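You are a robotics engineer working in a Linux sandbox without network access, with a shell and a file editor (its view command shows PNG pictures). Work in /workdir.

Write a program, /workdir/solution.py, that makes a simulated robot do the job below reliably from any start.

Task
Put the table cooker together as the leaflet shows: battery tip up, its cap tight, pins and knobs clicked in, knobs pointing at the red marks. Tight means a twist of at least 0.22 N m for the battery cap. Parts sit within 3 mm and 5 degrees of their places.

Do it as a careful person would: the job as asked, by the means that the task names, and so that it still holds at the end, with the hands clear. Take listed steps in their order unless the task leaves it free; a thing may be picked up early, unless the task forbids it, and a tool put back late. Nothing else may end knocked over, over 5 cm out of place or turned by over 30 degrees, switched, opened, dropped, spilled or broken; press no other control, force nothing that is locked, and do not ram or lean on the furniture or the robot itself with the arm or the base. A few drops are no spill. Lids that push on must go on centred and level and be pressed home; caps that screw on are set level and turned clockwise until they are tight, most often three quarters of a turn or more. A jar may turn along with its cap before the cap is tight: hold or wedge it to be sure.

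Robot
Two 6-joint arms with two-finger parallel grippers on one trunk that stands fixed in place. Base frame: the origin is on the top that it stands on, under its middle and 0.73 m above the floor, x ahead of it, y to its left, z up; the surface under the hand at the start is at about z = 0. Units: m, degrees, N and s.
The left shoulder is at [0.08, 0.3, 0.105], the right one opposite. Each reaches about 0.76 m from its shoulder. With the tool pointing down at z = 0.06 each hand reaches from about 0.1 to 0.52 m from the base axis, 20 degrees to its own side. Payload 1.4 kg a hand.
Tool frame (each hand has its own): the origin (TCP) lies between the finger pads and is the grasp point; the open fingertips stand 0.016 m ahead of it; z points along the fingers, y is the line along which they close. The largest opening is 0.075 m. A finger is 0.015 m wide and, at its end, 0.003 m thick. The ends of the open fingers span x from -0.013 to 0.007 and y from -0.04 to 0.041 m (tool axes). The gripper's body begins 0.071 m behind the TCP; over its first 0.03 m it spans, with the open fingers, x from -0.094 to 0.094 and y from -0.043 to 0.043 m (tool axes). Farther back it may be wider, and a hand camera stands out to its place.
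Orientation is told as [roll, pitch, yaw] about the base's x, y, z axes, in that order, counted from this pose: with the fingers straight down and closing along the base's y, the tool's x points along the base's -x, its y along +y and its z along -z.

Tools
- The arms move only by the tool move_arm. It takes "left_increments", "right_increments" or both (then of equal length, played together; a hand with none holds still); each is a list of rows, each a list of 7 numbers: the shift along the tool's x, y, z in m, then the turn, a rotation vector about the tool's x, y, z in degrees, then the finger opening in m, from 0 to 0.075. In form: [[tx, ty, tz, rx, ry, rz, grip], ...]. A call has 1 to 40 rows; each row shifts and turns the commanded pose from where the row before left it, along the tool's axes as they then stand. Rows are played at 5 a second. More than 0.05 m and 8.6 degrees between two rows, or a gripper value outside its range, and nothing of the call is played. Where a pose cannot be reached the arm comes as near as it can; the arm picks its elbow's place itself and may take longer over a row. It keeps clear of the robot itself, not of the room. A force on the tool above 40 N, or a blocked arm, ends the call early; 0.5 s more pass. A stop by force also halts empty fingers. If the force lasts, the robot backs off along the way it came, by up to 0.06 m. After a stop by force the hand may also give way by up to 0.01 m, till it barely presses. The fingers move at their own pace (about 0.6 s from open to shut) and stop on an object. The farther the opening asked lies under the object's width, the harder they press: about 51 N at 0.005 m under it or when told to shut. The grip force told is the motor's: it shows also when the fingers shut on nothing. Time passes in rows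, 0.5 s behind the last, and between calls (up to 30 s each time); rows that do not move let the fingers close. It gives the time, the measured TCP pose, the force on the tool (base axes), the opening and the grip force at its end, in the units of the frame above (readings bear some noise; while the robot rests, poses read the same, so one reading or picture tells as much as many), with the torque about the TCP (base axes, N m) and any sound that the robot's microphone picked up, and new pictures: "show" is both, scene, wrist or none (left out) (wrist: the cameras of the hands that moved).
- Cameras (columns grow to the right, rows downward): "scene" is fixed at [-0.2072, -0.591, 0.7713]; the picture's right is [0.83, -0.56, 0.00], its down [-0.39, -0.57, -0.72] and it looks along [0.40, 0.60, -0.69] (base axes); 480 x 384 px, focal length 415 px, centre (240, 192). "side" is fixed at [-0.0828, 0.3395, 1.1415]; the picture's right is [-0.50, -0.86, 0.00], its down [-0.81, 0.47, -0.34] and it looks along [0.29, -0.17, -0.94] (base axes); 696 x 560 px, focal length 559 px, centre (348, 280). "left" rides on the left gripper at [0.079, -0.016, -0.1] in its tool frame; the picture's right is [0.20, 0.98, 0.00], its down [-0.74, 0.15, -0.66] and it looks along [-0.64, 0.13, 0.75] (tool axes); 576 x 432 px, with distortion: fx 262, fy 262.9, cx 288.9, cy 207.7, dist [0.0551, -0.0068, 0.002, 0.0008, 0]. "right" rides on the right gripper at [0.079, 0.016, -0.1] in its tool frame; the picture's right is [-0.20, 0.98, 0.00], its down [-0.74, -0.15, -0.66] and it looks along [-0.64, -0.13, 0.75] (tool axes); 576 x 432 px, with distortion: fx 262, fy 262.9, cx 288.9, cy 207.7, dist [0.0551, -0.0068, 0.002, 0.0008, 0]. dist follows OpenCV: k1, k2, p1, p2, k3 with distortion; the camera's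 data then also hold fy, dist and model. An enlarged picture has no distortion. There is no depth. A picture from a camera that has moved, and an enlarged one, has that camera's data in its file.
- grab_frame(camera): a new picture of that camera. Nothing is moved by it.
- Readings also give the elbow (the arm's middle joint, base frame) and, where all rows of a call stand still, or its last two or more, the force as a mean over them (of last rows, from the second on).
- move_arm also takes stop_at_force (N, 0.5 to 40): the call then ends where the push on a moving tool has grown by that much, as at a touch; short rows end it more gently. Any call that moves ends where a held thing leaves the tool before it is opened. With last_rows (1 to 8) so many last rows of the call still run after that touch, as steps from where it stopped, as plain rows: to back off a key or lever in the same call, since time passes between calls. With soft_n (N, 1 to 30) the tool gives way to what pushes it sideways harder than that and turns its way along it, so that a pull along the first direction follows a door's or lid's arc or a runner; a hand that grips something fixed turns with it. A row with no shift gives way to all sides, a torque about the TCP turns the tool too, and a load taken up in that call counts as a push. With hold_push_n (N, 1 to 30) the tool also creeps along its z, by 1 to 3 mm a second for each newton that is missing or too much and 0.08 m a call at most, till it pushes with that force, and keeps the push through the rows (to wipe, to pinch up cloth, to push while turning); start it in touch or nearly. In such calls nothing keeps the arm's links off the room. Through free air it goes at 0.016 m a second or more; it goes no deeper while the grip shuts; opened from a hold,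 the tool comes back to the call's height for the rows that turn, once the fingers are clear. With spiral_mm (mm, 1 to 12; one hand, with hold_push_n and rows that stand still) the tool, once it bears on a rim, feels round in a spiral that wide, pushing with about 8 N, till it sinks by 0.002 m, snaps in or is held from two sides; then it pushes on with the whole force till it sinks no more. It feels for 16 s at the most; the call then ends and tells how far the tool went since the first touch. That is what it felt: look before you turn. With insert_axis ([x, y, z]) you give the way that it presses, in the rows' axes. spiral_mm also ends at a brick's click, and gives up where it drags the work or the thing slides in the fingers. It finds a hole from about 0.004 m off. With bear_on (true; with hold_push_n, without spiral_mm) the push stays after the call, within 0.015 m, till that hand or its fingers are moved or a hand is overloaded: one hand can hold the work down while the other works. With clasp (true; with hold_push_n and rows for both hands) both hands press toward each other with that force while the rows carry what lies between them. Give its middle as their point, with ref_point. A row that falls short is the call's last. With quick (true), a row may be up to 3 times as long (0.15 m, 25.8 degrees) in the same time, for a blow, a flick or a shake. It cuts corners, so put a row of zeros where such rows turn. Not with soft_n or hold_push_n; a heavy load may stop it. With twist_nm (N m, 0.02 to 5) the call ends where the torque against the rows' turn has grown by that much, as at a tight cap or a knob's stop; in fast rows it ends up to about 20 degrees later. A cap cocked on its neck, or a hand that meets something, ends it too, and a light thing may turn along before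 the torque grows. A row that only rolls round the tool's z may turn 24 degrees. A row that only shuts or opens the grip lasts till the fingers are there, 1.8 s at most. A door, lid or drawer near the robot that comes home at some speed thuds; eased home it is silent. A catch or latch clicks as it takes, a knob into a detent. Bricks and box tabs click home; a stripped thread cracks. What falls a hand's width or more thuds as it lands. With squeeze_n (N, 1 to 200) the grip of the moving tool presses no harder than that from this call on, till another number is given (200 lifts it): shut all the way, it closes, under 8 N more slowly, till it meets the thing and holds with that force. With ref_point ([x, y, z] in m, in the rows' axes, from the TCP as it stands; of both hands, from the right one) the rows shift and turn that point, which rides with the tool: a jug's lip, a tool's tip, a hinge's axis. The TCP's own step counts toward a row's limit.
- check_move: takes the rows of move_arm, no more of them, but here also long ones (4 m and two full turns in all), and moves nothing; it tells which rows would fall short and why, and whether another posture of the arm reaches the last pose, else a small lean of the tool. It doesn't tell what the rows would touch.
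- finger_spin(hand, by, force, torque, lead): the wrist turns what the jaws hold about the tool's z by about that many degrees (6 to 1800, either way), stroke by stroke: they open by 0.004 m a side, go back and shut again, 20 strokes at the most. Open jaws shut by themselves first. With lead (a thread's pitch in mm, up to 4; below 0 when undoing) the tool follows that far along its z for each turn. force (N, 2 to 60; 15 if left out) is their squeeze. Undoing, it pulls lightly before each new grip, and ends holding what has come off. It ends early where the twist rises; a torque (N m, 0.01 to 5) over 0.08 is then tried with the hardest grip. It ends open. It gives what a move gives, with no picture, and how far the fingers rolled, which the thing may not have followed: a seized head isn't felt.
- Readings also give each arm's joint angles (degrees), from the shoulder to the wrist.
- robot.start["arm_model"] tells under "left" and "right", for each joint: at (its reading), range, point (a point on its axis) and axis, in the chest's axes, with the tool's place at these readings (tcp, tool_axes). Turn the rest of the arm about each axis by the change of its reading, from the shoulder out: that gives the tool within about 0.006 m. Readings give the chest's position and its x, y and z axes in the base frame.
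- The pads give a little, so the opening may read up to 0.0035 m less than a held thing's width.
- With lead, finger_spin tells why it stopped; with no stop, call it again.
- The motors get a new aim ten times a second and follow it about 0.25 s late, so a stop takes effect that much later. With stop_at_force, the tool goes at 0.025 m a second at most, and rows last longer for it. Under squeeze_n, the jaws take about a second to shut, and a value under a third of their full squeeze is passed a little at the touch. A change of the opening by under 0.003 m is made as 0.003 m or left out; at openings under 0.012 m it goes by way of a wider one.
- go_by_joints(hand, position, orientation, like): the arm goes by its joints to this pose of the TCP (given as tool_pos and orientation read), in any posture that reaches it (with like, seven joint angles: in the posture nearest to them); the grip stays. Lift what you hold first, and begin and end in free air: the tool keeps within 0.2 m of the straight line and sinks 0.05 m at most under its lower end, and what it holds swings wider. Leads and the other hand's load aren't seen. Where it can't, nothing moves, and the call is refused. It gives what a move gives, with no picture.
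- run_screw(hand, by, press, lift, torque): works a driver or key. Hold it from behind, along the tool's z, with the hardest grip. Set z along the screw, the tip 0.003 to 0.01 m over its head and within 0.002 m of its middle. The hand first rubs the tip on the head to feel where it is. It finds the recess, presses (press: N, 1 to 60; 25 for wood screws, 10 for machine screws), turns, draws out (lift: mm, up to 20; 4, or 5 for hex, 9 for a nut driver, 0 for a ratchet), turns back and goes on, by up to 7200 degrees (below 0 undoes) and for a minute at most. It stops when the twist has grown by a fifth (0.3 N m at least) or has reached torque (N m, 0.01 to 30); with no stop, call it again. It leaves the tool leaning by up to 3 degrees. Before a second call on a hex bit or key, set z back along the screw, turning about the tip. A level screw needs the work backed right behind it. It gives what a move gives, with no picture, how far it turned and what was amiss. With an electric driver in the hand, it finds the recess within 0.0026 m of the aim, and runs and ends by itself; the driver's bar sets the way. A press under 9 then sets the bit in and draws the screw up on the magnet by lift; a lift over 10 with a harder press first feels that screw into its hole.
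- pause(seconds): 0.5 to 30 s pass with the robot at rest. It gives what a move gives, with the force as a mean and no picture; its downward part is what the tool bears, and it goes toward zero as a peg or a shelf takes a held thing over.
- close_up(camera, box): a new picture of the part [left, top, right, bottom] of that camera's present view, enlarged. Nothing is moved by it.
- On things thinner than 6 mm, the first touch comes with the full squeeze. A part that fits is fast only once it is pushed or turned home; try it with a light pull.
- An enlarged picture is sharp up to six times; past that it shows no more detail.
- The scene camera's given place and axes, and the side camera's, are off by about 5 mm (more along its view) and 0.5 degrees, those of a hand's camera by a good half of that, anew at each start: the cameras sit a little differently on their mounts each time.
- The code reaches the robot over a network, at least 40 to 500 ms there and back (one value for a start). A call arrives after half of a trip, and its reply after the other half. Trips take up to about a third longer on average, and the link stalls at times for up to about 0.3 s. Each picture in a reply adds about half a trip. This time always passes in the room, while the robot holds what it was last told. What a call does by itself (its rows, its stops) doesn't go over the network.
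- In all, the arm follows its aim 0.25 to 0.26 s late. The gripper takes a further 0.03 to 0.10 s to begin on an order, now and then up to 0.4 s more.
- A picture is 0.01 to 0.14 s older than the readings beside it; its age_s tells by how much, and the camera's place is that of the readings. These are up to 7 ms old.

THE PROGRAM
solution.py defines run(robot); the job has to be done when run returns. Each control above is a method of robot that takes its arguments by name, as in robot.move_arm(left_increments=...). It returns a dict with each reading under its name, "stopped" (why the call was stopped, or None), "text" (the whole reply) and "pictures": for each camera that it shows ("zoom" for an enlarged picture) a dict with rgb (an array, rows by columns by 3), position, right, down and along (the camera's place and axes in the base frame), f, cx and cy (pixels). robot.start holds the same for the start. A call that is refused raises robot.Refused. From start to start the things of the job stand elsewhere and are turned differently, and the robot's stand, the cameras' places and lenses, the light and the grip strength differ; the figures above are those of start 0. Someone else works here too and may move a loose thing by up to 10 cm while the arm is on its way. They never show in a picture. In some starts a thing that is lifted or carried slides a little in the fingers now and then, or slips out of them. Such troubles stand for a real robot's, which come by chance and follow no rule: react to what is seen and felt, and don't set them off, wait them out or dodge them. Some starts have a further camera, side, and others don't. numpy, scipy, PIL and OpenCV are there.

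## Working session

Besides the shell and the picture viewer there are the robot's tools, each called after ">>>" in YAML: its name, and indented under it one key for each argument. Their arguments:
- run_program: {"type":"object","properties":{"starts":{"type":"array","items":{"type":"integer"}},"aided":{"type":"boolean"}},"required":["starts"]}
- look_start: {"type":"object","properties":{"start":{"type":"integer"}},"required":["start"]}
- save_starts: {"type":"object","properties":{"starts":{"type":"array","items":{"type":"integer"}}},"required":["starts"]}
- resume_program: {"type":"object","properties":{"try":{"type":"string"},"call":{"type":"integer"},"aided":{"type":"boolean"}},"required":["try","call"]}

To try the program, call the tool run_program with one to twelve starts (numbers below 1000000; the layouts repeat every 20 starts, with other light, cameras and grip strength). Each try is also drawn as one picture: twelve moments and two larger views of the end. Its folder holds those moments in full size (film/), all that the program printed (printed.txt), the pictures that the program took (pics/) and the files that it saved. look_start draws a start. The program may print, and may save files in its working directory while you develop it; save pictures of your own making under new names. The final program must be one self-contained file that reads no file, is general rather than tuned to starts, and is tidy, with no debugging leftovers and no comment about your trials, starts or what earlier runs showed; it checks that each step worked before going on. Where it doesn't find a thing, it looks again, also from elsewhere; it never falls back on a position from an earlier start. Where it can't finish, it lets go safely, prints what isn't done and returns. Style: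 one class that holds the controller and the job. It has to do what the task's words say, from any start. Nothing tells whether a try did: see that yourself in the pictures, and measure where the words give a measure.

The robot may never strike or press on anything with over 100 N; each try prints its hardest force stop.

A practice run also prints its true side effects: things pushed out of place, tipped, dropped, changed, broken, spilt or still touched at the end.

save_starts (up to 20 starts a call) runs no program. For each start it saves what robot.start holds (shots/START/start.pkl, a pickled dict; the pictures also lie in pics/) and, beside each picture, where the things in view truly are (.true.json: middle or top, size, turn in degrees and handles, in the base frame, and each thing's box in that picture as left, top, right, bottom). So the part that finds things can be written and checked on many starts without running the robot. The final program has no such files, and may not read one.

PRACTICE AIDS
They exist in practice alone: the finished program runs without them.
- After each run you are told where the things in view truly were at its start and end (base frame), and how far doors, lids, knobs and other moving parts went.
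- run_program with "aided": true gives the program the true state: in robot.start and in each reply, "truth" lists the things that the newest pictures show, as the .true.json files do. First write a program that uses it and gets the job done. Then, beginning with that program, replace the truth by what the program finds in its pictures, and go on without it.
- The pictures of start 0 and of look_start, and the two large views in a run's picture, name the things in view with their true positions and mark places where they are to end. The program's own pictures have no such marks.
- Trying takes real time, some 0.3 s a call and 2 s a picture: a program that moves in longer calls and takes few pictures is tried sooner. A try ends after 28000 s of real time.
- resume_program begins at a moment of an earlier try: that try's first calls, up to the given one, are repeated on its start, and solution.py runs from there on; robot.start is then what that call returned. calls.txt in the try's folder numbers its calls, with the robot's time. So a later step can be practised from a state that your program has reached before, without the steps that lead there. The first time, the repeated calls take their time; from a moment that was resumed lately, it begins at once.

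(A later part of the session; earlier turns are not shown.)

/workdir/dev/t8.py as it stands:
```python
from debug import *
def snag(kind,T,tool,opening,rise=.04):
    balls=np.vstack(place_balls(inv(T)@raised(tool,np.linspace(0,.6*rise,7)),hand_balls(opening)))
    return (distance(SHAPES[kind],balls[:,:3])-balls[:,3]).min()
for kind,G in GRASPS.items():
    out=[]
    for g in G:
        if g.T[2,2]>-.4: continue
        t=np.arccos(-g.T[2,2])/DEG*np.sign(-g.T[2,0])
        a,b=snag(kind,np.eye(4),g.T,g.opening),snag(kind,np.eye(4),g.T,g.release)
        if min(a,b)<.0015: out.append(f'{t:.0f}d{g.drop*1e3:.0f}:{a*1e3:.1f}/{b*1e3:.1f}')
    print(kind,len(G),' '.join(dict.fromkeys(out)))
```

```bash
cd /workdir/dev; cat dev_run.py; cat debug.py; cat mc.py; cat ed.py; nproc; uptime
```

```text
from debug import *
import glob,json
class Quit(Exception): pass
class D(Debug):
    FITS=False
    TRACE=('fit_part','pick','put','approach','sight_part','sight_seat','insert','feed','coax','press','tighten','check_seat','set_down','search','recover','advance','touch_up','clear_hands','search_round','look_at','screw')
    def solve_calibration(s,seen):
        r=super().solve_calibration(seen);s.log('CAL',P(s.cooker.T),'rms',np.sqrt((r*r).mean()).round(2),'max',abs(r).max().round(1))
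    def match(s,view,kind,guesses,*a,**k):
        f=super().match(view,kind,guesses,*a,**k);who=sys._getframe(1).f_code.co_name
        if who=='sight_seated': s.log(f'SEATED {kind} v{view.n} score {f.score:.2f}',(offset(guesses[0],f.T)*UN).round(1))
        elif s.clutter is not None: s.log(f'match {kind} v{view.n} merit {f.merit:.2f} score {f.score:.2f}')
        return f
    def match_fallen(s,view,kind,*a):
        t=time.process_time();f=super().match_fallen(view,kind,*a);s.log(f'match fallen {kind} v{view.n} merit {f.merit:.2f} score {f.score:.2f}',P(f.T),f'cpu {time.process_time()-t:.0f}');return f
    def traced(s,name,f):
        return super().traced(name,f) if name not in('pick','put','approach','tighten','screw') else (lambda *m:super(D,s).traced(name,lambda:f(*m))())
    def plan(s,part,*a):
        t=time.process_time();m=super().plan(part,*a)
        if not m: return None
        s.log('PLAN',m.source.part.name,s.daring or '', f"{m.arm.side} final={m.final} c{m.cost:.1f} t{np.arccos(-m.grasp.T[2,2])/DEG*np.sign(-m.grasp.T[2,0]):.0f} {P(m.take)} -> {P(m.put)}",f'cpu {time.process_time()-t:.0f}');return m
    DROP=()
    def fit_part(s,part):
        s.to_drop=part.kind in s.DROP;super().fit_part(part)
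    def withdraw(s,arm,rise):
        super().withdraw(arm,rise)
        if arm.part and getattr(s,'to_drop',0):
            s.to_drop=False;s.log('PLAN dropping it');s.set_grip(arm,arm.grasp.release);s.set_grip(arm,0);raise RuntimeError('dropped on purpose')
    def let_go(s,arm):
        s.placed=arm.part;super().let_go(arm)
    def put(s,move):
        r=super().put(move);p=s.placed
        if p.done and p.kind in KNOBS+PINS:
            with suppress(RuntimeError): s.sight_seated(move.arm,p)
        return r
    def hemmed_in(s,*a):
        n=s.n;r=super().hemmed_in(*a)
        if s.n>n: s.log('PLAN hemmed',s.n-n,r)
        return r
    def plan_held(s,*a):
        m=super().plan_held(*a);s.log('PLAN held',f'final={m.final} c{m.cost:.1f} {P(m.put)}');return m
    def plan_turning(s,*a):
        m=super().plan_turning(*a);s.log('PLAN turn',f'{m.arm.side} stroke {len(m.arc)//4*10} t{np.arccos(-m.grasp.T[2,2])/DEG*np.sign(-m.grasp.T[2,0]):.0f}');return m
    def sweep(s,arm,tools,*a,**k):
        T=s.tool(arm);r=super().sweep(arm,tools,*a,**k)
        if k: s.log('STROKE',r,f'turned {-yaw_of(s.tool(arm)@inv(T))/DEG:.1f}','T',s.reply[arm.side+'_torque'],'F',s.reply[arm.side+'_contact_force'],'q',arm.reading/DEG)
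        return r
    def realign(s,arm):
        q=arm.reading;super().realign(arm);d=abs(arm.reading-q).max()/DEG
        if d>1.5: s.log('REALIGN',(arm.reading-q)/DEG)
    def settle(s,arm,target,*a):
        n=s.n;e=super().settle(arm,target,*a);s.log(f'settle x{s.n-n}',(e*UN).round(1),'sag',arm.sag/DEG);return e
    def lower(s,arm,place,h,**k):
        r=super().lower(arm,place,h,**k);s.log(f'lower {h*1e3:.1f} -> {r*1e3:.1f}',(offset(place,s.tool(arm)@arm.hold)*UN).round(1),'F',s.reply[arm.side+'_contact_force']);return r
    def sight_load(s,arm):
        h=arm.hold;r=super().sight_load(arm);G=inv(arm.grasp.T)
        s.log('load change',(offset(h,arm.hold)*UN).round(1),'vs plan (tool)',((arm.hold-G)[:3,3]*1e3).round(1),'opening',round(s.opening(arm)*1e3,1));return r
    def set_grip(s,arm,o):
        super().set_grip(arm,o);s.log('grip',round(o*1e3,1),round(s.opening(arm)*1e3,1),s.reply[arm.side+'_gripper_force'])
    def relax(s,arm):
        if sys._getframe(1).f_code.co_name=='press': s.log('pressed F',s.reply[arm.side+'_contact_force'],'lead',(arm.aim-arm.reading)/DEG)
        super().relax(arm)
    def call(s,control,**k):
        if time.time()-s.t0>s.limit: raise Quit('real time limit')
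        try: r=CookerJob.call(s,control,**k)
        except RuntimeError as e: s.log('STOPPED refused',e);raise
        s.n+=1
        if r.get('stopped'): s.log('STOPPED',r['stopped'])
        extra={a:b for a,b in r.items() if not a.startswith(('left_','right_','chest','pictures','text','truth','clock','stopped','left j','right j','taken','stops so','head pan')) and 'times;' not in a}
        if extra and control!='check_move': s.log('EXTRA',extra)
        if control=='move_arm' and 'out of reach' in r['text']: s.log('OORTEXT',r['text'][:600].replace('\n',' '))
        if control=='check_move' and 'short' in r['text']: s.log('CHECKMOVE',r['text'][:250].replace('\n',' '))
        return r
def run(robot):
    cfg=json.load(open('/workdir/dev/cfg.json'));start=int(os.getcwd().split('start')[1].split('_')[0]);cfg={**cfg,**cfg.get(str(start),{})};D.limit=cfg.get('limit',1e9);D.DROP=cfg.get('drop',())
    if cfg.get('from'):
        j=load(glob.glob(f'/workdir/runs/{cfg["from"][0]}*start{start}')[0]+f'/ck_{cfg["from"][1]}.pkl',D,robot);j.reply=dict(j.reply,**robot.start);j.__dict__.setdefault('cap_turns',0)
    else: j=D(robot)
    try:
        if not cfg.get('from'): j.prepare();j.survey();j.checkpoint('survey')
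        for p in j.things(): j.log('FOUND',short(p))
        for e in cfg.get('exp',[]):
            import exper;getattr(exper,e)(j)
        for i in cfg.get('only',range(19)):
            try:
                if not j.finished(j.parts[i]): j.fit_part(j.parts[i]);j.checkpoint(f'{i:02d}')
            except (RuntimeError,LookupError) as e:
                print(e)
                if not cfg.get('go_on'): break
            except Quit: raise
            except Exception: j.log(traceback.format_exc());print(traceback.format_exc()[-200:]);break
        j.clear_hands()
    except Exception: j.log(traceback.format_exc());print(traceback.format_exc()[-200:])
    print('not done:',[i for i,p in enumerate(j.parts) if not j.finished(p) and i in cfg.get('only',range(19))],f'real {time.time()-j.t0:.0f}');j.flush()
"""development wrapper: logs, overlays, checkpoints"""
import sys,os,time,pickle,traceback,functools,subprocess
os.environ.setdefault('OMP_NUM_THREADS','1');os.environ.setdefault('OPENBLAS_NUM_THREADS','1')
import job
from job import *
cv2.setNumThreads(1)
np.set_printoptions(precision=2,suppress=True,linewidth=220)
PAL=np.array([(200,160,110),(255,255,255),(0,0,0),(255,255,0),(255,120,0),(255,0,0),(0,0,255),(130,70,60)],np.uint8)
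UN=np.array([1e3]*3+[1/DEG]*3)
def gam(a,g=.65): return (255*(a/255.)**g).astype(np.uint8)
def draw(view,solids,T,scenery=(),im=None,col=(0,255,0),px=8):
    if im is None: im=gam(view.rgb)
    for u,v in model_edges(view,solids,T,scenery,px).pixels-.5: cv2.circle(im,(int(u*16),int(v*16)),9,col,-1,cv2.LINE_AA,4)
    return im
def P(T): return f'[{T[0,3]*1e3:.1f} {T[1,3]*1e3:.1f} {T[2,3]*1e3:.1f} yaw {yaw_of(T)/DEG:.1f} tilt {np.arccos(np.clip(T[2,2],-1,1))/DEG:.1f}]'
def short(x):
    if isinstance(x,Record):
        if hasattr(x,'side'): return x.side
        if hasattr(x,'name'): return x.name+(P(x.T) if x.T is not None else '')
        if hasattr(x,'rgb'): return f'view{getattr(x,"n","")}'
        if hasattr(x,'score'): return f'fit({x.score:.2f} {P(x.T) if hasattr(x,"T") else ""})'
        return 'rec('+','.join(f'{k}={short(v)}' for k,v in vars(x).items())+')'
    if isinstance(x,np.ndarray): return P(x) if x.shape==(4,4) else str(x) if x.size<13 else f'arr{x.shape}'
    if isinstance(x,(list,tuple)): return '('+','.join(map(short,x))+')' if len(x)<7 else f'list{len(x)}'
    if isinstance(x,float): return f'{x:.4g}'
    return str(x)
def slim(v):
    for k in('tones','labels'): setattr(v,k,None)
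    v.blurred={};return v
def fatten(v): return v
class Debug(CookerJob):
    TRACE=()
    def __init__(s,robot,state=None):
        s.n=0;s.f=open('log.txt','a');s.depth=0;s.t0=time.time();s.shown=None;os.makedirs('ov',exist_ok=True)
        if state is None: super().__init__(robot)
        else:
            s.__dict__.update(state);s.robot=robot
            s.__dict__.setdefault('setbacks',{k:[] for k in FITS});s.guard=s.parts[8]
        if not hasattr(job,'fit0'): job.fit0=job.fit
        def fit(view,solids,T,prior,doubt,scenery=(),*a,**k):
            f=job.fit0(view,solids,T,prior,doubt,scenery,*a,**k);name=next((k for k,v in SHAPES.items() if v is solids),'other')
            if s.FITS: s.log(f'fit {name} v{getattr(view,"n","")} {f.score:.2f} {P(f.T)} d={offset(prior,f.T)*UN}')
            if hasattr(view,'n'):
                if s.shown is None or s.shown[0] is not view: s.flush();s.shown=(view,{})
                key=(name,tuple((f.T[:3,3]*30).round()))
                if key not in s.shown[1] or s.shown[1][key][0]<f.score: s.shown[1][key]=(f.score,solids,f.T,scenery)
            return f
        job.fit=fit
        for name in s.TRACE: setattr(s,name,s.traced(name,getattr(s,name)))
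    FITS=True
    def flush(s):
        if s.shown:
            v,F=s.shown;im=gam(v.rgb)
            for (sc,S,T,sce),col in zip(sorted(F.values(),key=lambda f:-f[0]),[(0,255,0),(255,0,255),(0,255,255)]): draw(v,S,T,sce,im,col)
            cv2.putText(im,str(v.n),(4,16),0,.55,(255,0,0),2);cv2.imwrite(f'ov/{v.n:04d}.jpg',im[:,:,::-1],[1,92]);s.shown=None
    def traced(s,name,f):
        def g(*a,**k):
            s.log(f'> {name} '+' '.join(map(short,a))+' '+' '.join(f'{x}={short(y)}' for x,y in k.items()));s.depth+=1;t=time.process_time()
            try: r=f(*a,**k)
            except Exception as e: s.depth-=1;s.log(f'! {name}: {e!r}');raise
            s.depth-=1;t=time.process_time()-t
            if r is not None or t>3: s.log(f'< {name} {short(r)} cpu {t:.1f}')
            return r
        return g
    def log(s,*a): print(f'{s.n:4d} '+' '*s.depth+' '.join(map(str,a)),file=s.f,flush=True)
    def call(s,control,**k):
        r=super().call(control,**k);s.n+=1
        t=r.get('text','')
        if r.get('stopped'): s.log('STOPPED',r['stopped'])
        if control in('finger_spin',) or 'sound' in t.lower() or 'heard' in t.lower(): s.log('TEXT',{a:b for a,b in r.items() if not a.startswith(('left_','right_','chest','pictures','text','truth'))})
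        return r
    def picture(s,arm,points=None):
        v=super().picture(arm,points);v.n=s.n;s.flush();s.shown=(v,{})
        if s.clutter is not None:
            os.makedirs('snap',exist_ok=True);st={k:x for k,x in s.__dict__.items() if k not in('robot','f','shown','depth','t0','examined','chart','wide_views') and not callable(x)};st['reply']={k:x for k,x in s.reply.items() if k!='pictures'};st['wide_views']=[]
            pickle.dump((st,slim(Record(**vars(v)))),open(f'snap/{s.n:04d}.pkl','wb'))
        return v
    def checkpoint(s,name):
        keep=[(v,None,v.labels,v.blurred) for v in s.wide_views]
        for v in s.wide_views: slim(v)
        st={k:v for k,v in s.__dict__.items() if k not in('robot','f','shown','depth','t0','examined') and not callable(v)};st['reply']={k:v for k,v in s.reply.items() if k!='pictures'}
        pickle.dump(st,open(f'ck_{name}.pkl','wb'));s.log('CHECKPOINT',name,f'real {time.time()-s.t0:.0f} cpu {time.process_time():.0f} clock {s.reply["clock"]} rss {__import__("resource").getrusage(0).ru_maxrss//1024} at {time.strftime("%H:%M:%S")}')
        for v,a,b,c in keep: v.tones,v.labels,v.blurred=a,b,c
def load(path,cls=Debug,robot=None): return cls(robot,pickle.load(open(path,'rb')))
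def chart_image(j,f=2):
    w=j.chart[...,0]+1e-9;im=np.stack([j.chart[...,1]/w*255,j.chart[...,1]/w*255,255*(w>1e-6)],-1);C=CELLS.reshape(-1,3)+.004*Z
    for S,T,c in [(j.room.screens,j.room.T,(255,0,0))]+[(SHAPES[t.kind],t.T,(0,200,0)) for t in j.things()]:
        m=(distance(S,apply(inv(T),C))<.003).reshape(w.shape);im[m]=.4*im[m]+.6*np.array(c)
    if j.clutter is not None: im[j.clutter<0]=(255,0,255)
    return cv2.resize(im[::-1,::-1].astype(np.uint8),None,fx=f,fy=f,interpolation=0)
def snap(run,n,cls=Debug):
    import glob
    st,v=pickle.load(open(glob.glob(f'/workdir/runs/{run}')[0]+f'/snap/{n:04d}.pkl','rb'));j=cls(None,st);fatten(v);j.picture=lambda arm,points=None:v;return j,v
import sys,os,glob;sys.path.insert(0,'/workdir/dev');os.chdir('/tmp')
from pl import *
"""mc.py 'indices' samples [layouts]: plan with random joint zeros"""
only,n=eval(sys.argv[1]),int(sys.argv[2]);layouts=eval(sys.argv[3]) if len(sys.argv)>3 else range(20)
S={}
for d in sorted(glob.glob('/workdir/runs/0[1-9]*')):
    if d[-12:-9]>='016' or d[-13:-10]>='016':
        try: j=state(d);S[int(d.split('start')[1])%20]=d
        except Exception: pass
rng=np.random.default_rng(5)
for L in layouts:
  if L not in S: print(L,'no survey');continue
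  out=[];moves=[]
  for k in range(n):
    j=state(S[L])
    for a in j.arms:
        a.zero=rng.normal(size=6)*np.repeat([.6,2.5],3)*DEG;a.reading=a.park-a.zero
        a.root=pose(p=-(forward(a.told_root,a.home+a.zero)-forward(a.told_root,a.home))[:3,3])@a.told_root
    c=0
    for i,p in enumerate(j.parts):
        o=f'{i}:';bad=False
        if p.kind=='pot rest' and i in only: j.choose_seat(p)
        for s in range(6*(i in only)):
            if not (m:=j.plan(p)): o+=' NONE';bad=True;break
            if j.daring: o+=f' D{j.daring*1e3:.0f}'
            w=m.source.part;c+=1
            if w.kind==p.kind: w.T,p.T=p.T,w.T;w=p
            else: o+=' clear'
            w.T=m.target.T;o+=' '+show(m)
            if m.final: break
        else: bad=i in only
        p.T=j.seat_of(p);p.done=True
        if i==14 and i in only:
            try: m=j.plan_turning(p)
            except RuntimeError: o+=' NOTURN';bad=True
        if bad or 'D5' in o: out.append(f'[{k} q3 {j.left.zero[3]/DEG:.1f}] '+o)
    moves.append(c)
  print(L,moves,' | '.join(out),flush=True)
def sub(name,old,new,count=1):
    import glob
    f=glob.glob(f'/workdir/dev/src/{name}*.py')[0];s=open(f).read();assert s.count(old)>=1,(name,old);assert count!=1 or s.count(old)==1,('many',old)
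    open(f,'w').write(s.replace(old,new))
def between(name,start,end,new):
    import glob
    f=glob.glob(f'/workdir/dev/src/{name}*.py')[0];s=open(f).read();a=s.index(start);b=s.index(end,a+1) if end else len(s)
    open(f,'w').write(s[:a]+new+s[b:])
2
 15:57:23 up 15:37,  0 users,  load average: 0.03, 0.07, 0.23
```

```bash
cd /workdir/dev; sed -n '/def match_fallen/,$p' src/8_search.py; sed -n 1,75p src/6_class.py; sed -n '/def postures/,$p' src/6_class.py
```

```text
    def match_fallen(self, view, kind, spot, reach):
        """The best fit of a part that may lie in any way within reach of a spot, on the table or on the cooker."""
        scenery = self.scenery(view.arm)
        solids, hand, middle = SHAPES[kind], scenery[-1:], pose(p=middle_of(kind))
        over = self.over_cooker(spot, reach)
        levels = [0] if not over else [0, 56, 72, 88] if kind in BIG else [10, 65]
        scale = view.f[0] / norm(np.r_[spot[:2], over * TOP * MM + .02] - view.T[:3, 3])
        cell = int(np.clip(scale * size_of(kind) / 24, 3, 7))
        guesses, finds = np.vstack([shift(*spot[:2], level * MM) @ fallen_poses(kind) for level in levels]), []
        weights = unexplained(view, solids, scenery, cell)
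        for reach, count in ((reach, 24), (.025, 8), (.025, 8), (.025, 8)):
            starts = [start for T in guesses if not edge_on(kind, T, view.T[:3, 3])
                      for start in slide(view, solids, T, reach * scale, hand, cell, 1, weights)]
            for _, T in sorted(starts, key=lambda start: -start[0])[:count]:
                T = fit(view, solids, T, T, spread(20, 8, middle), hand, (2 * cell, 1.4 * cell, cell), 10).T
                finds.append(fit(view, solids, T, T, spread(20, 8, middle), scenery, (cell, 3, 2, 1.3)))
            finds = [found for found in finds if found.share > .3 and not edge_on(kind, found.T, view.T[:3, 3])]
            steps = self.random.normal(size=(120, 6)) * [.012, .012, .012, .1, .1, .25]
            guesses = nudge(best_find(view, kind, finds, scenery, 0).T @ middle, steps) @ inv(middle)
        return best_find(view, kind, [found for found in finds if self.is_borne(kind, found.T)], scenery, 0)

    def is_borne(self, kind, T):
        """Whether a part at T would about touch the table or a thing, and neither float nor be sunk in it."""
        points = apply(T, SKINS[kind][:, :3])
        return abs(np.minimum(points[:, 2], self.room_at(points)).min()) < .012

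# ---------------------------------------------------------------- the room

CELLS = grid((-.14, .86), (-.6, .92), 5 * MM)
POLE = np.vstack([beads((0, 0, 10), (0, 0, 60), 58), beads((-25, 0, 100), (-160, 0, 640), 34)])
BASE_PLATES = [block(box((22, 98), (y - 103, y + 103), (0, 8)), 'dark') for y in (300, -300)]
PARK = np.radians([15, -30, 95, 80, 0, 0])
HEADROOM, HIGH_HEADROOM = .075, .115
DETOUR = 2.5
RECOGNISED = .52
JOINT_WEIGHT = np.array([1, 1, 1, .6, .5, .4])


WALLS = [block(box((0, 2e3), (-3e3, 1e3), (0, 2e3))), block(box((-2e3, 1e3), (0, 2e3), (0, 2e3)))]
TABLE_DEPTH, LEAFLET_WIDTH = .8, .42


def leaflet_shape(foot, ys):
    """A leaflet and its stand, from the x of its foot and the y of its sides."""
    return block([(foot / MM + x, y / MM, z) for y in ys for x, z in ((0, 0), (149, 257), (160, 257), (170, 0))])


def find_corner(blue, seen):
    """The corner between the front and the left wall, from where the table's hue ends."""
    steps = [(np.roll(blue, -1, k) - np.roll(blue, 1, k)) * np.roll(seen, -1, k) * np.roll(seen, 1, k) for k in (0, 1)]
    places, found = np.arange(.55, .9, MM), []
    for R in turn(2, np.arange(-6, 6, .25) * DEG):
        along = np.moveaxis(CELLS @ R[:3, :3], -1, 0)
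        lines = [cv2.GaussianBlur(np.histogram(a, places, weights=np.tanh(step / .08))[0], (1, 0), 1, sigmaY=3).ravel()
                 for a, step in zip(along, steps)]
        found.append((np.max(lines, 1), R @ shift(*places[np.argmax(lines, 1)])))
    strengths, corner = max(found, key=lambda f: f[0].sum())
    return corner if strengths.min() > 3 else None


def find_leaflets(paper, corner, cooker):
    """The leaflet behind the cooker, and whatever hides the front wall's foot at the table's far end."""
    cells, width = grid((-.3, -.05), (-1.4, 0), 5 * MM), round(LEAFLET_WIDTH / (5 * MM))
    paper = on_chart(paper, apply(corner, cells.reshape(-1, 3))).reshape(cells.shape[:2]).astype(np.float32)
    kernel = np.zeros((11, width + 12), np.float32)
    kernel[:3, 6:-6], kernel[3:, 6:-6], kernel[3:, :6], kernel[3:, -6:] = -1, 3 / 8, -3 / 8, -3 / 8
    match = cv2.filter2D(paper - .5, -1, kernel, anchor=(6, 3), borderType=cv2.BORDER_CONSTANT)
    behind = abs(cells[..., 1] + LEAFLET_WIDTH / 2 - (inv(corner) @ cooker)[1, 3]) < .15
    row, column = np.unravel_index((match * behind).argmax(), match.shape)
    foot, side = cells[row, column, :2] - 2.5 * MM
    far = cells[0, np.argmax(np.cumsum(paper[min(row + 2, len(paper) - 1):, :column + 1].mean(0) - .75)), 1]
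    return [leaflet_shape(foot, (side, side + LEAFLET_WIDTH)), leaflet_shape(foot, (-2, far))]


def on_chart(values, points):
    """The values of the cells under the points."""
    index = ((points - CELLS[0, 0])[:, :2] / (5 * MM)).round().astype(int)
    return values[tuple(np.clip(index, 0, np.array(values.shape) - 1).T)]


def without(things, others):
    return [thing for thing in things if not any(thing is other for other in others)]


def read_joints(reply, side):
    R = Rotation.from_euler('xyz', reply[side + '_orientation'], degrees=True).as_matrix()
    return inverse(SHOULDER[side], pose(R, reply[side + '_tool_pos']) @ DOWN)[0]


def interpolate(start, end, stride, angle):
    """Postures from start to end, so close that hand and wrist move by stride and turn by angle."""
    *_, wrist, tool = links(np.eye(4), np.linspace(start, end, 9))
    steps = offset(tool[:-1], tool[1:])
    count = 8 * max(norm(steps[:, :3], axis=1).max() / stride, norm(steps[:, 3:], axis=1).max() / angle,
                    norm(np.diff(wrist[:, :3, 3], axis=0), axis=1).max() / stride)
    return np.linspace(start, end, int(count) + 2)


class CookerJob:
    """The controller of both arms and the job that it does."""

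    def postures(self, arm, tools):
        """True joint angles for tool poses, and the room left at the joint limits."""
        q, room = inverse(arm.root, tools)
        return q, np.minimum(room + 3 * DEG, np.minimum(q - arm.zero - JOINT_MIN, JOINT_MAX - q + arm.zero).min(-1))
```

```bash
cd /workdir/dev; cat src/5_colour.py; cat pl.py; cat fal.py | head -60
```

```text
COLOURS = ('wood', 'light', 'dark', 'brass', 'copper', 'red', 'blue', 'brown')


def shades(view):
    """Brightness, redness and blueness of each pixel."""
    tones = np.log(cv2.GaussianBlur(view.rgb.astype(np.float32), (0, 0), 1) + 4)
    return np.stack([tones.mean(2), tones[..., 0] - tones[..., 1], tones[..., 2] - tones[..., 1]], -1)


def wood_shade(views):
    """The shade of the table top as one camera shows it."""
    S = np.vstack([shades(view)[::4, ::4].reshape(-1, 3) for view in views])
    return np.median(S[(S[:, 0] > 3.8) & (abs(S[:, 1] - .3) < .18) & (abs(S[:, 2] + .5) < .28)], 0)


def colours(view):
    """For each pixel its index in COLOURS, judged against the table top."""
    if view.labels is None:
        bright, red, blue = np.moveaxis(shades(view) - view.wood, -1, 0)
        warm = red + .55 * blue
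        wood = ((abs(blue) < .12) & (abs(warm) < .06) & (bright > -.8)).astype(np.float32)
        window = (int(.35 * view.f[0]) | 1,) * 2
        bright = bright - cv2.blur(bright * wood, window) / (cv2.blur(wood, window) + .003)
        view.labels = np.select(
            [(warm > .3) & (blue > -.6 * warm + .2), (warm > .15) & (red > .22), (blue < -.3) & (warm < -.1),
             blue > .6, (bright < -.35) & (blue > .14), blue > .16, warm > .055],
            [5, 4, 3, 6, 2, 1, 7]).astype(np.uint8)
    return view.labels


def colour_at(view, pixels):
    u, v = np.moveaxis(np.clip(pixels, 0, view.size - 1).astype(int), -1, 0)
    return colours(view)[v, u]


def corners(solids, T):
    return apply(T, list(product(*zip(*bounds(solids)))))


def likeness(view, solids, T, scenery=()):
    """How well the picture's colours match solids at T, from 0 to 1."""
    frame = project(view, apply(inv(view.T), corners(solids, T)))
    low, high = np.maximum(frame.min(0) - 3, 0), np.minimum(frame.max(0) + 3, view.size)
    if (high - low).min() < 4:
        return 0
    pixels = np.stack(np.meshgrid(*np.linspace(low, high, 44).T), -1).reshape(-1, 2)
    eye, ends = view.T[:3, 3], apply(view.T, 2 * unproject(view, pixels))
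    hits = [cast(S, apply(inv(U), eye), (ends - eye) @ U[:3, :3]) for S, U in [(solids, T), *scenery]]
    depths, which = np.array([t for t, _ in hits]), hits[0][1]
    wanted = np.array([COLOURS.index(s.colour) if s.colour else -1 for s in solids] + [-1])[which]
    own, bare = (wanted >= 0) & (depths.argmin(0) == 0), depths.min(0) == 1
    if own.sum() < 20:
        return 0
    found = colour_at(view, pixels)
    spill = (found[bare] == np.bincount(wanted[own]).argmax()).sum()
    return (found == wanted)[own].sum() / (own.sum() + spill)


def unexplained(view, solids, scenery, cell):
    """Weights for the cells of a picture: high near colours of the solids, less where the scenery accounts for them."""
    wanted = [COLOURS.index(s.colour) for s in solids if s.colour]
    shape = edge_fields(view, cell)[0].shape
    pixels = (np.indices(shape)[::-1].reshape(2, -1).T + .5) * cell
    eye, ends = view.T[:3, 3], apply(view.T, 2 * unproject(view, pixels))
    nearest, known = np.ones(len(ends)), np.zeros(len(ends), bool)
    for S, U in scenery:
        depth, which = cast(S, apply(inv(U), eye), (ends - eye) @ U[:3, :3])
        alike = np.array([COLOURS.index(s.colour or 'dark') in wanted for s in S])[which]
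        known, nearest = np.where(depth < nearest, alike, known), np.minimum(depth, nearest)
    known = cv2.dilate(known.reshape(shape).astype(np.float32), np.ones((3, 3)))
    weights = np.isin(colour_at(view, pixels), wanted).reshape(shape) * (1 - .6 * known)
    return np.maximum(cv2.dilate(cv2.morphologyEx(weights, cv2.MORPH_OPEN, np.ones((2, 2))), np.ones((5, 5))), .15)


def best_find(view, kind, finds, scenery, benefit):
    """Among fits of a part that are none of its known twins, the best by edges, colours and how much of it shows."""
    solids = SHAPES[kind]
    finds = [found for found in finds if found.share
             and all(apart(kind, twin, found.T, .018, 15 * DEG) for shape, twin in scenery if shape is solids)]
    for found in finds:
        found.kind, shown = kind, found.share / max(other.share for other in finds)
        found.merit = found.score * np.sqrt(max(likeness(view, solids, found.T, scenery), benefit)) * shown ** .35
    return max(finds, key=lambda found: found.merit, default=Record(kind=kind, T=np.eye(4), score=0, merit=0))


def blobs(view, mask):
    """Middle, least and greatest width of each patch of the mask that has wood around it."""
    mask = cv2.morphologyEx(mask.astype(np.uint8), cv2.MORPH_OPEN, np.ones((2, 2)))
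    found = []
    for contour in cv2.findContours(cv2.dilate(mask, np.ones((3, 3))), cv2.RETR_CCOMP, cv2.CHAIN_APPROX_NONE)[0]:
        pixels = contour[:, 0] + .5
        if -cv2.contourArea(contour, True) < 35:
            continue
        outward = pixels - pixels.mean(0)
        around = pixels + 4 * outward / (norm(outward, axis=1)[:, None] + 1e-9)
        bare = ((colour_at(view, around) == 0) & inside(view, around)).mean()
        (x, y), sides, _ = cv2.minAreaRect((on_level(view, pixels, 8 * MM)[:, :2] / MM).astype(np.float32))
        centre, sides = np.array([x, y, 8]) * MM, np.sort(sides) * MM
        away = norm(centre - view.T[:3, 3])
        if bare > .2 and away < min(.6, 1.7 * view.T[2, 3]):
            found.append(Record(centre=centre, width=sides[0] - 1.5 * away / view.f[0], length=sides[1], bare=bare))
    return found


def grid(xs, ys, step, z=0):
    x, y = np.meshgrid(np.arange(*xs, step), np.arange(*ys, step), indexing='ij')
    return np.stack([x, y, np.full_like(x, z)], -1)


def spot_large(view, solids, count=4):
    """Likely poses of a big flat-topped thing, from its top's outline and colour."""
    step, top = 4 * MM, solids[0]
    pixels = project(view, apply(inv(view.T), cells := grid((-.1, .75), (-.3, .85), step, top.high[2])))
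    shown = inside(view, pixels, 2).astype(np.float32)
    tones = cv2.GaussianBlur(sample(smoothed(view, .7), pixels), (0, 0), 1.2)
    gx, gy = cv2.Sobel(tones, -1, 0, 1) / 8, cv2.Sobel(tones, -1, 1, 0) / 8
    xx, yy, xy = (gx * gx).sum(2), (gy * gy).sum(2), (gx * gy).sum(2)
    fields = [shown * g / (xx + yy + .02 ** 2) for g in (xx - yy, 2 * xy)]
    fields.append(shown * (colour_at(view, pixels) == COLOURS.index(top.colour)))
    middle = (top.low + top.high) / 2 * [1, 1, 0]
    points, tangents, _ = outline(solids, middle + 9 * Z + MM * X, step / 2)
    fill = grid(*np.c_[top.low, top.high][:2], step).reshape(-1, 3)
    r, found = int(norm(top.high - middle) / step) + 3, []
    for R in turn(2, np.arange(-180, 180, 4) * DEG):
        a, b = apply(R, tangents)[:, :2].T
        scores = 0
        for field, where, value in zip(fields, (points, points, fill), (b * b - a * a, -2 * a * b, .5)):
            kernel = np.zeros((2 * r + 1,) * 2, np.float32)
            np.add.at(kernel, tuple((apply(R, where - middle)[:, :2] / step + r + .5).astype(int).T),
                      value / len(where))
            scores = scores + cv2.filter2D(field, -1, kernel, borderType=cv2.BORDER_CONSTANT)
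        best = np.unravel_index(scores.argmax(), scores.shape)
        found.append((scores[best], shift(*cells[best][:2]) @ R @ pose(p=-middle)))
    chosen = []
    for _, T in sorted(found, key=lambda f: -f[0]):
        if all(norm(offset(U, T) * [30, 30, 30, 0, 0, 4]) > 1 for U in chosen):
            chosen.append(T)
    return chosen[:count]


def ball_gap(balls, others):
    """Distance of each ball from the nearest of the others."""
    gap = box_distance((others[:, :3] - others[:, 3:]).min(0), (others[:, :3] + others[:, 3:]).max(0), balls[:, :3])
    near = gap < .08
    gap[near] = (norm(balls[near, None, :3] - others[:, :3], axis=2) - others[:, 3]).min(1)
    return gap - balls[:, 3]


def clear_of_balls(balls, points, eye):
    """Which points no ball hides from the eye."""
    rays, centres = points - eye, balls[:, :3] - eye
    length, along = (rays * rays).sum(1)[:, None], rays @ centres.T
    t = np.clip(along / length, 0, 1)
    return ((centres * centres).sum(1) - 2 * t * along + t * t * length > balls[:, 3] ** 2).all(1)


import sys,os,glob;sys.path.insert(0,'/workdir/dev');os.chdir('/tmp')
from debug import *
def show(m):
    G=m.grasp.T
    return f"{m.arm.side[0]}{'' if m.final else '>top' if m.target.T[2,3]>.05 else '>stage'} c{m.cost:.1f} "+('E' if abs(G[2,1])>.9 else f"t{np.arccos(-G[2,2])/DEG*np.sign(-G[2,0]):.0f}")
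def state(d):
    j=load(d+'/ck_survey.pkl')
    j.daring=0;j.cap_tight=False;j.cooker.seen=[];j.rack.seen=[]
    for p in j.parts: p.last=None
    for a in j.arms: a.barred=[]
    for p,(k,x,y,z,a) in zip(j.parts,STEPS): p.seat=shift(x*MM,y*MM,z*MM)@turn(2,a*DEG);p.T=laid_down(k,p.T) if k in PINS else upright(p.T,0 if k!='pot rest' else .004)
    j.redraw_chart=j.measure_room=lambda:0;j.measure_clutter();j.setbacks={k:[] for k in FITS}
    return j
if __name__=='__main__':
  only=eval(sys.argv[2]) if len(sys.argv)>2 else range(19);quiet=len(sys.argv)>3
  for d in sorted(glob.glob(f'/workdir/runs/{sys.argv[1]}*')):
    if not os.path.exists(d+'/ck_survey.pkl'): continue
    j=state(d);out=[]
    for i,p in enumerate(j.parts):
        o=f'{i}:';t=time.time();worst=0
        if p.kind=='pot rest' and i in only: j.choose_seat(p);o=f'{i}({yaw_of(p.seat)/DEG:.0f}):'
        for _ in range(5*(i in only)):
            if not (m:=j.plan(p)): o+=' NONE';worst=99;break
            if j.daring: o+=f' DARE{j.daring*1e3}';worst=99
            w=m.source.part;worst=max(worst,m.cost)
            if w.kind==p.kind: w.T,p.T=p.T,w.T;w=p
            else: o+=' clear '+w.kind
            w.T=m.target.T;o+=' '+show(m)
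            if m.final: break
        p.T=j.cooker.T@p.seat;p.done=True
        if i==14 and i in only:
            m=j.plan_turning(p);G=m.grasp.T;o+=f' turn {m.arm.side[0]} t{np.arccos(-G[2,2])/DEG*np.sign(-G[2,0]):.0f} {len(m.arc)//4*10}'
        if i in only and (not quiet or worst>float(sys.argv[3])): out.append(o+(f' ({time.time()-t:.0f}s)' if time.time()-t>4 else ''))
    print(d[-2:],' | '.join(out),flush=True)
import sys,os;sys.path.insert(0,'/workdir/dev');os.chdir('/tmp')
from debug import *
from show import sheet
"""fal.py RUN s:n:index[:reach] ...: match_fallen on snapshots"""
I=[]
for a in sys.argv[2:]:
    s,n,i,*r=a.split(':');j,v=snap(f'{sys.argv[1]}*start{s}',int(n));p=j.parts[int(i)];p.T=None;j.hints=[];j.FITS=False;v.arm=j.left if v.arm.side=='left' else j.right
    lev=TOP*MM;spot=on_level(v,v.size/2,lev+.02)
    if distance(SHAPES['cooker'],apply(inv(j.cooker.T),(spot-.02*Z)[None]))[0]>.03: spot=on_level(v,v.size/2,.02)
    if len(r)>1: spot=np.r_[float(r[1]),float(r[2]),0]*MM
    t=time.process_time();f=j.match_fallen(v,p.kind,spot,float(r[0])*MM if r else .07)
    print(a,p.kind,f'merit {f.merit:.2f} score {f.score:.2f} share {getattr(f,"share",0):.2f}',P(f.T),(apply(f.T,middle_of(p.kind))*1e3).round(),f'cpu {time.process_time()-t:.0f}',flush=True)
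    I.append(draw(v,SHAPES[p.kind],f.T,j.scenery(v.arm),px=5))
w=576 if len(I)<7 else 432
sheet(I,'/tmp/a.png',min(len(I),1750//w),(w,w*3//4))
```

```bash
cd /workdir/dev; cat src/1_base.py | sed -n 1,110p; sed -n '75,100p' src/6_class.py; sed -n '/def look_at/,/def [a-z_]*(/p' src/7_survey.py; python t8.py
```

```text
"""Put the table cooker together as its leaflet shows.

The hand cameras find the things by colour and measure them by fitting their
edges. Views of the cooker calibrate both arms. Each part is then fetched with
a planned grasp, lined up over its seat, eased in and checked in a picture.
Lengths are in metres and angles in radians; shapes are drawn in millimetres.
"""
import re
from contextlib import suppress
from itertools import product
from types import SimpleNamespace as Record

import cv2
import numpy as np
from scipy.optimize import least_squares
from scipy.sparse.csgraph import dijkstra
from scipy.spatial import ConvexHull, cKDTree
from scipy.spatial.transform import Rotation

MM, DEG = 1e-3, np.pi / 180
X, Y, Z = np.eye(3)
norm, inv = np.linalg.norm, np.linalg.inv


# ---------------------------------------------------------------- poses

def pose(R=np.eye(3), p=(0, 0, 0)):
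    p = np.asarray(p, float)
    T = np.zeros(np.broadcast_shapes(R.shape[:-2], p.shape[:-1]) + (4, 4))
    T[..., :3, :3], T[..., :3, 3], T[..., 3, 3] = R, p, 1
    return T


def shift(x=0, y=0, z=0):
    return pose(p=np.stack(np.broadcast_arrays(x, y, z), -1))


def turn(axis, angle):
    """Rotation about the x, y or z axis (0, 1, 2), as a pose."""
    T = pose(p=np.zeros(np.shape(angle) + (3,)))
    i, j = (axis + 1) % 3, (axis + 2) % 3
    T[..., i, i] = T[..., j, j] = np.cos(angle)
    T[..., j, i], T[..., i, j] = np.sin(angle), -np.sin(angle)
    return T


def apply(T, points):
    return np.asarray(points) @ np.swapaxes(T[..., :3, :3], -1, -2) + (
        T[:3, 3] if T.ndim == 2 else T[..., None, :3, 3])


def nudge(T, step):
    """T moved by a shift and a rotation vector in its own axes."""
    return T @ pose(Rotation.from_rotvec(step[..., 3:]).as_matrix(), step[..., :3])


def offset(A, B):
    """The nudge that takes A to B."""
    D = inv(A) @ B
    return np.concatenate([D[..., :3, 3], Rotation.from_matrix(D[..., :3, :3]).as_rotvec()], -1)


def swing(a, b):
    """The shortest rotation that takes direction a to direction b."""
    axis = np.cross(a, b)
    angle = np.arctan2(norm(axis), a @ b)
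    return pose(Rotation.from_rotvec(axis / (norm(axis) + 1e-12) * angle).as_matrix())


def yaw_of(T):
    return np.arctan2(T[1, 0], T[0, 0])


def upright(T, z=0):
    return shift(T[0, 3], T[1, 3], z) @ turn(2, yaw_of(T))


def raised(tools, height):
    """Tool poses drawn back by a height, as nearly upward as the plane of the fingers allows."""
    up = Z - tools[..., 2:3, 1] * tools[..., :3, 1]
    return pose(p=up * np.asarray(height)[..., None] / norm(up, axis=-1, keepdims=True)) @ tools


def carry_over(T):
    """Matrix that expresses a small nudge of a frame in the frame T inside it."""
    R, p = T[:3, :3], T[:3, 3]
    return np.block([[R.T, R.T @ np.cross(np.eye(3), p).T], [np.zeros((3, 3)), R.T]])


def spread(shifts, turns, frame=np.eye(4)):
    """Covariance of a pose that is uncertain by so many mm and degrees in the given frame."""
    sigma = np.r_[np.ones(3) * shifts * MM, np.ones(3) * turns * DEG]
    A = carry_over(inv(frame)) * sigma
    return A @ A.T


# ---------------------------------------------------------------- the arms

SHOULDER = {'left': shift(.06, .3, .105), 'right': shift(.06, -.3, .105)}
UPPER_ARM, FOREARM, WRIST_LINK, ELBOW_BEND = .264, .2522, .074, 13.76 * DEG
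WRIST_IN_TOOL = np.array([-.044, 0, -.1663])
DOWN = turn(1, np.pi)
JOINT_MIN = np.radians([-148, -88, 2, -88, -88, -118])
JOINT_MAX = np.radians([148, 118, 175, 88, 88, 118])
STIFFNESS = np.array([80, 80, 80, 10, 10, 10.])
OPEN = .075


def links(root, q):
    """Frames of the turret, upper arm, forearm, wrist and tool."""

    def __init__(self, robot):
        self.robot, self.reply = robot, robot.start
        self.random = np.random.default_rng(1)
        self.arms = [self.new_arm(side) for side in SHOULDER]
        self.left, self.right = self.arms
        self.cooker, self.rack = [Record(name=kind, kind=kind, T=None, seen=[], done=True)
                                  for kind in ('cooker', 'rack')]
        self.parts = [Record(name=kind, kind=kind, seat=shift(x * MM, y * MM, z * MM) @ turn(2, angle * DEG), T=None,
                             last=None, merit=0, done=False) for kind, x, y, z, angle in STEPS]
        self.setbacks = {kind: [] for kind in FITS}
        self.guard = next(part for part in self.parts if part.kind == 'wind guard')
        self.wide_views, self.examined, self.hints = [], [], []
        self.snapped, self.cap_turns, self.cap_tight = False, 0, False
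        self.room = Record(T=shift(.6, .54), solids=WALLS + [leaflet_shape(-.21, (-2, 0))], screens=[])
        self.chart, self.clutter, self.headroom, self.daring = np.zeros(CELLS.shape), None, HIGH_HEADROOM, 0

    def new_arm(self, side):
        reading, picture = read_joints(self.reply, side), self.reply['pictures'][side]
        mount = inv(forward(SHOULDER[side], reading)) @ told_pose(picture)
        return Record(side=side, home=reading, reading=reading, aim=reading, zero=np.zeros(6), sag=np.zeros(6),
                      told_root=SHOULDER[side], root=SHOULDER[side], told_mount=mount, mount=mount,
                      lens=make_view(picture, mount), wood=None, grip=OPEN,
                      park=PARK * [1 if side == 'left' else -1, 1, 1, 1, 1, 1],
                      part=None, hold=None, anchor=None, grasp=None, barred=[], cooker_sights=[], finger_sights=[])

    def look_at(self, points, skip=()):
        """Bring a camera to a new place from where it shows many of some points at a slant; gives its arm, or None."""
        middle, radius, points = points.mean(0), np.ptp(points[:, 0]) / 2, points[::len(points) // 40 + 1]
        for arm in sorted(self.arms, key=self.parked):
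            q, eyes = self.viewpoints(arm, middle[None], .15 + radius, .25 + radius, 38, 40)
            steepness = (eyes[:, 2, 3] - middle[2]) / norm(eyes[:, :3, 3] - middle, axis=1)
            shown = np.array([self.visible(arm, posture, points, skip).mean() for posture in q])
            costs = abs(norm((q - self.joints(arm)) * JOINT_WEIGHT, axis=1) - .8) + 3 * steepness - 5 * shown
            for k in np.argsort(costs)[:5]:
                if shown[k] > .15 and self.visit(arm, q[k]):
                    return arm
        return None

    def visible(self, arm, q, points, skip=(), screened=True):
drip pan 6 
copper pin 36 
white pin 36 
burner head 12 
flame ring 12 
crown 24 
ring cover 12 
crown cover 12 
wind guard 144 -10d5:1.0/1.0 -20d5:-1.4/-1.4 -20d5:0.7/0.7 -30d5:-4.5/-4.5 -30d5:-1.7/-1.7 -30d0:0.4/0.4 -38d5:-5.4/-5.4 -38d5:-4.6/-4.6 -38d0:-2.2/-2.2 -38d0:-0.8/-0.8 -44d5:-5.9/-5.9 -44d0:-4.4/-4.4 -44d0:-3.2/-3.2
pot rest 60 -40d0:-4.8/-4.8 -45d0:-4.7/-4.7 -50d0:-4.4/-4.4 -55d0:-4.3/-4.3 -40d0:-4.4/-4.4 -45d0:-4.4/-4.4
battery 24 
cap 12 
collar 12 
black knob 288 
red knob 288 
```

```bash
cd /workdir/dev; grep -n "crown" /workdir/runs/025*start148/log.txt | grep -v "cover" | sed -n 1,70p | cut -c1-220; grep -n "STOPPED" /workdir/runs/025*start148/log.txt | head -14 | cut -c1-200
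```

```text
24: 120 FOUND crown[483.0 -295.9 0.0 yaw 0.0 tilt 0.0]
354: 346 > fit_part crown[483.0 -295.9 0.0 yaw 0.0 tilt 0.0] 
355: 346  > advance crown[483.0 -295.9 0.0 yaw 0.0 tilt 0.0] 
356: 346   PLAN crown  right final=True c3.8 t30 [483.0 -295.9 0.0 yaw 0.0 tilt 0.0] -> [336.4 159.7 77.0 yaw 62.4 tilt 0.0] cpu 0
359: 351     > sight_part right crown[483.0 -295.9 0.0 yaw 0.0 tilt 0.0] [483.0 -295.9 0.0 yaw 0.0 tilt 0.0] 0.022 
360: 352      match crown v352 merit 0.81 score 0.85
364: 354     > sight_part right crown[483.0 -295.9 0.0 yaw 0.0 tilt 0.0] [486.0 -294.1 1.2 yaw 0.0 tilt 0.2] 0.008 
365: 355      match crown v355 merit 0.83 score 0.89
370: 360    match crown v360 merit 0.87 score 0.93
379: 368  > advance crown 
380: 368   > search_round crown [ 0.55 -0.25  0.1 ] 
383: 372    match fallen crown v372 merit 0.80 score 0.84 [511.4 -269.6 18.2 yaw 89.2 tilt 90.6] cpu 6
385: 372   > search arr(200, 304) (crown[511.4 -269.6 18.2 yaw 89.2 tilt 90.6]) 2 
386: 372   > search arr(200, 304) (crown[511.4 -269.6 18.2 yaw 89.2 tilt 90.6]) 4 
387: 372   > search arr(200, 304) (crown[511.4 -269.6 18.2 yaw 89.2 tilt 90.6]) 8 
388: 372   > search arr(200, 304) (crown[511.4 -269.6 18.2 yaw 89.2 tilt 90.6]) 25 
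389: 372   PLAN crown 0.0025 left final=True c25.1 t-44 [511.4 -269.6 18.2 yaw 81.3 tilt 90.6] -> [336.4 159.7 77.0 yaw -137.6 tilt 0.0] cpu 4
392: 375     > sight_part left crown[511.4 -269.6 18.2 yaw 89.2 tilt 90.6] [511.4 -269.6 18.2 yaw 89.2 tilt 90.6] 0.022 
393: 376      match crown v376 merit 0.75 score 0.83
406: 383  > advance crown[511.4 -269.6 18.2 yaw 89.2 tilt 90.6] 
407: 383   PLAN crown 0.0025 left final=True c29.1 t-44 [511.4 -269.6 18.2 yaw 81.3 tilt 90.6] -> [336.4 159.7 77.0 yaw -137.6 tilt 0.0] cpu 4
410: 386     > sight_part left crown[511.4 -269.6 18.2 yaw 89.2 tilt 90.6] [511.4 -269.6 18.2 yaw 89.2 tilt 90.6] 0.022 
411: 387      match crown v387 merit 0.76 score 0.83
421: 393    ! approach: RuntimeError('the fingers do not get round the crown')
422: 393   ! pick: RuntimeError('the fingers do not get round the crown')
423: 393  ! advance: RuntimeError('the fingers do not get round the crown')
425: 397  > advance crown[511.4 -269.6 18.2 yaw 89.2 tilt 90.6] 
426: 397   PLAN crown 0.0025 left final=True c33.1 t-44 [511.4 -269.6 18.2 yaw 81.3 tilt 90.6] -> [336.4 159.7 77.0 yaw -137.6 tilt 0.0] cpu 4
429: 400     > sight_part left crown[511.4 -269.6 18.2 yaw 89.2 tilt 90.6] [511.4 -269.6 18.2 yaw 89.2 tilt 90.6] 0.022 
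430: 401      match crown v401 merit 0.72 score 0.83
443: 408  > advance crown[511.4 -269.6 18.2 yaw 89.2 tilt 90.6] 
444: 408   PLAN crown 0.0025 left final=True c37.1 t-44 [511.4 -269.6 18.2 yaw 81.3 tilt 90.6] -> [336.4 159.7 77.0 yaw -137.6 tilt 0.0] cpu 4
447: 411     > sight_part left crown[511.4 -269.6 18.2 yaw 89.2 tilt 90.6] [511.4 -269.6 18.2 yaw 89.2 tilt 90.6] 0.022 
448: 412      match crown v412 merit 0.73 score 0.84
461: 419  > advance crown[511.4 -269.6 18.2 yaw 89.2 tilt 90.6] 
462: 419   PLAN crown 0.0025 left final=True c41.1 t-44 [511.4 -269.6 18.2 yaw 81.3 tilt 90.6] -> [336.4 159.7 77.0 yaw -137.6 tilt 0.0] cpu 3
465: 422     > sight_part left crown[511.4 -269.6 18.2 yaw 89.2 tilt 90.6] [511.4 -269.6 18.2 yaw 89.2 tilt 90.6] 0.022 
466: 423      match crown v423 merit 0.72 score 0.85
480: 432  > advance crown[511.4 -269.6 18.2 yaw 89.2 tilt 90.6] 
481: 432   PLAN crown 0.0025 left final=True c45.1 t-44 [511.4 -269.6 18.2 yaw 81.3 tilt 90.6] -> [336.4 159.7 77.0 yaw -137.6 tilt 0.0] cpu 4
484: 435     > sight_part left crown[511.4 -269.6 18.2 yaw 89.2 tilt 90.6] [511.4 -269.6 18.2 yaw 89.2 tilt 90.6] 0.022 
485: 436      match crown v436 merit 0.73 score 0.85
495: 442    ! approach: RuntimeError('the fingers do not get round the crown')
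496: 442   ! pick: RuntimeError('the fingers do not get round the crown')
497: 442  ! advance: RuntimeError('the fingers do not get round the crown')
499: 446  > advance crown[511.4 -269.6 18.2 yaw 89.2 tilt 90.6] 
500: 446   PLAN crown 0.0025 left final=True c49.1 t-44 [511.4 -269.6 18.2 yaw 81.3 tilt 90.6] -> [336.4 159.7 77.0 yaw -137.6 tilt 0.0] cpu 4
503: 449     > sight_part left crown[511.4 -269.6 18.2 yaw 89.2 tilt 90.6] [511.4 -269.6 18.2 yaw 89.2 tilt 90.6] 0.022 
504: 450      match crown v450 merit 0.72 score 0.85
517: 457  > advance crown[511.4 -269.6 18.2 yaw 89.2 tilt 90.6] 
518: 457   PLAN crown 0.0025 left final=True c53.1 t-44 [511.4 -269.6 18.2 yaw 81.3 tilt 90.6] -> [336.4 159.7 77.0 yaw -137.6 tilt 0.0] cpu 4
521: 460     > sight_part left crown[511.4 -269.6 18.2 yaw 89.2 tilt 90.6] [511.4 -269.6 18.2 yaw 89.2 tilt 90.6] 0.022 
522: 461      match crown v461 merit 0.72 score 0.84
536: 469  > advance crown[511.4 -269.6 18.2 yaw 89.2 tilt 90.6] 
537: 469   PLAN crown 0.0025 left final=True c57.1 t-44 [511.4 -269.6 18.2 yaw 81.3 tilt 90.6] -> [336.4 159.7 77.0 yaw -137.6 tilt 0.0] cpu 4
540: 472     > sight_part left crown[511.4 -269.6 18.2 yaw 89.2 tilt 90.6] [511.4 -269.6 18.2 yaw 89.2 tilt 90.6] 0.022 
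541: 473      match crown v473 merit 0.72 score 0.85
551: 479    ! approach: RuntimeError('the fingers do not get round the crown')
552: 479   ! pick: RuntimeError('the fingers do not get round the crown')
553: 479  ! advance: RuntimeError('the fingers do not get round the crown')
555: 483  > advance crown[511.4 -269.6 18.2 yaw 89.2 tilt 90.6] 
556: 483   PLAN crown 0.0025 left final=True c61.1 t-44 [511.4 -269.6 18.2 yaw 81.3 tilt 90.6] -> [336.4 159.7 77.0 yaw -137.6 tilt 0.0] cpu 4
559: 486     > sight_part left crown[511.4 -269.6 18.2 yaw 89.2 tilt 90.6] [511.4 -269.6 18.2 yaw 89.2 tilt 90.6] 0.022 
560: 487      match crown v487 merit 0.70 score 0.82
574: 496  > advance crown[511.4 -269.6 18.2 yaw 89.2 tilt 90.6] 
575: 496   PLAN crown 0.0025 left final=True c65.1 t-44 [511.4 -269.6 18.2 yaw 81.3 tilt 90.6] -> [336.4 159.7 77.0 yaw -137.6 tilt 0.0] cpu 4
578: 499     > sight_part left crown[511.4 -269.6 18.2 yaw 89.2 tilt 90.6] [511.4 -269.6 18.2 yaw 89.2 tilt 90.6] 0.022 
579: 500      match crown v500 merit 0.72 score 0.85
593: 509  > advance crown[511.4 -269.6 18.2 yaw 89.2 tilt 90.6] 
594: 509   PLAN crown 0.0025 left final=True c69.1 t-44 [511.4 -269.6 18.2 yaw 81.3 tilt 90.6] -> [336.4 159.7 77.0 yaw -137.6 tilt 0.0] cpu 3
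374: 363    STOPPED stopped in row 5 (right hand): the held thing left the tool; the commanded pose is now the measured one
401: 379     STOPPED stopped in row 4 (left hand): the force on the tool passed its limit at 40 N (the readings are from after the stop); the commanded pose is now the measured one
438: 404     STOPPED stopped in row 4 (left hand): the force on the tool passed its limit at 40 N (the readings are from after the stop); the commanded pose is now the measured one
456: 415     STOPPED stopped in row 3 (left hand): the force on the tool passed its limit at 40 N (the readings are from after the stop); the commanded pose is now the measured one
475: 428     STOPPED stopped in row 8 (left hand): the force on the tool passed its limit at 40 N (the readings are from after the stop); the commanded pose is now the measured one
512: 453     STOPPED stopped in row 3 (left hand): the force on the tool passed its limit at 40 N (the readings are from after the stop); the commanded pose is now the measured one
531: 465     STOPPED stopped in row 4 (left hand): the force on the tool passed its limit at 40 N (the readings are from after the stop); the commanded pose is now the measured one
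569: 492     STOPPED stopped in row 4 (left hand): the force on the tool passed its limit at 40 N (the readings are from after the stop); the commanded pose is now the measured one
588: 505     STOPPED stopped in row 4 (left hand): the force on the tool passed its limit at 40 N (the readings are from after the stop); the commanded pose is now the measured one
625: 529     STOPPED stopped in row 3 (left hand): the force on the tool passed its limit at 40 N (the readings are from after the stop); the commanded pose is now the measured one
643: 540     STOPPED stopped in row 4 (left hand): the force on the tool passed its limit at 40 N (the readings are from after the stop); the commanded pose is now the measured one
652: 547     STOPPED stopped in row 32 (left hand): the force on the tool passed its limit at 40 N (the readings are from after the stop); the commanded pose is now the measured one
679: 567    STOPPED stopped in row 6 (left hand): the held thing left the tool; the commanded pose is now the measured one
```

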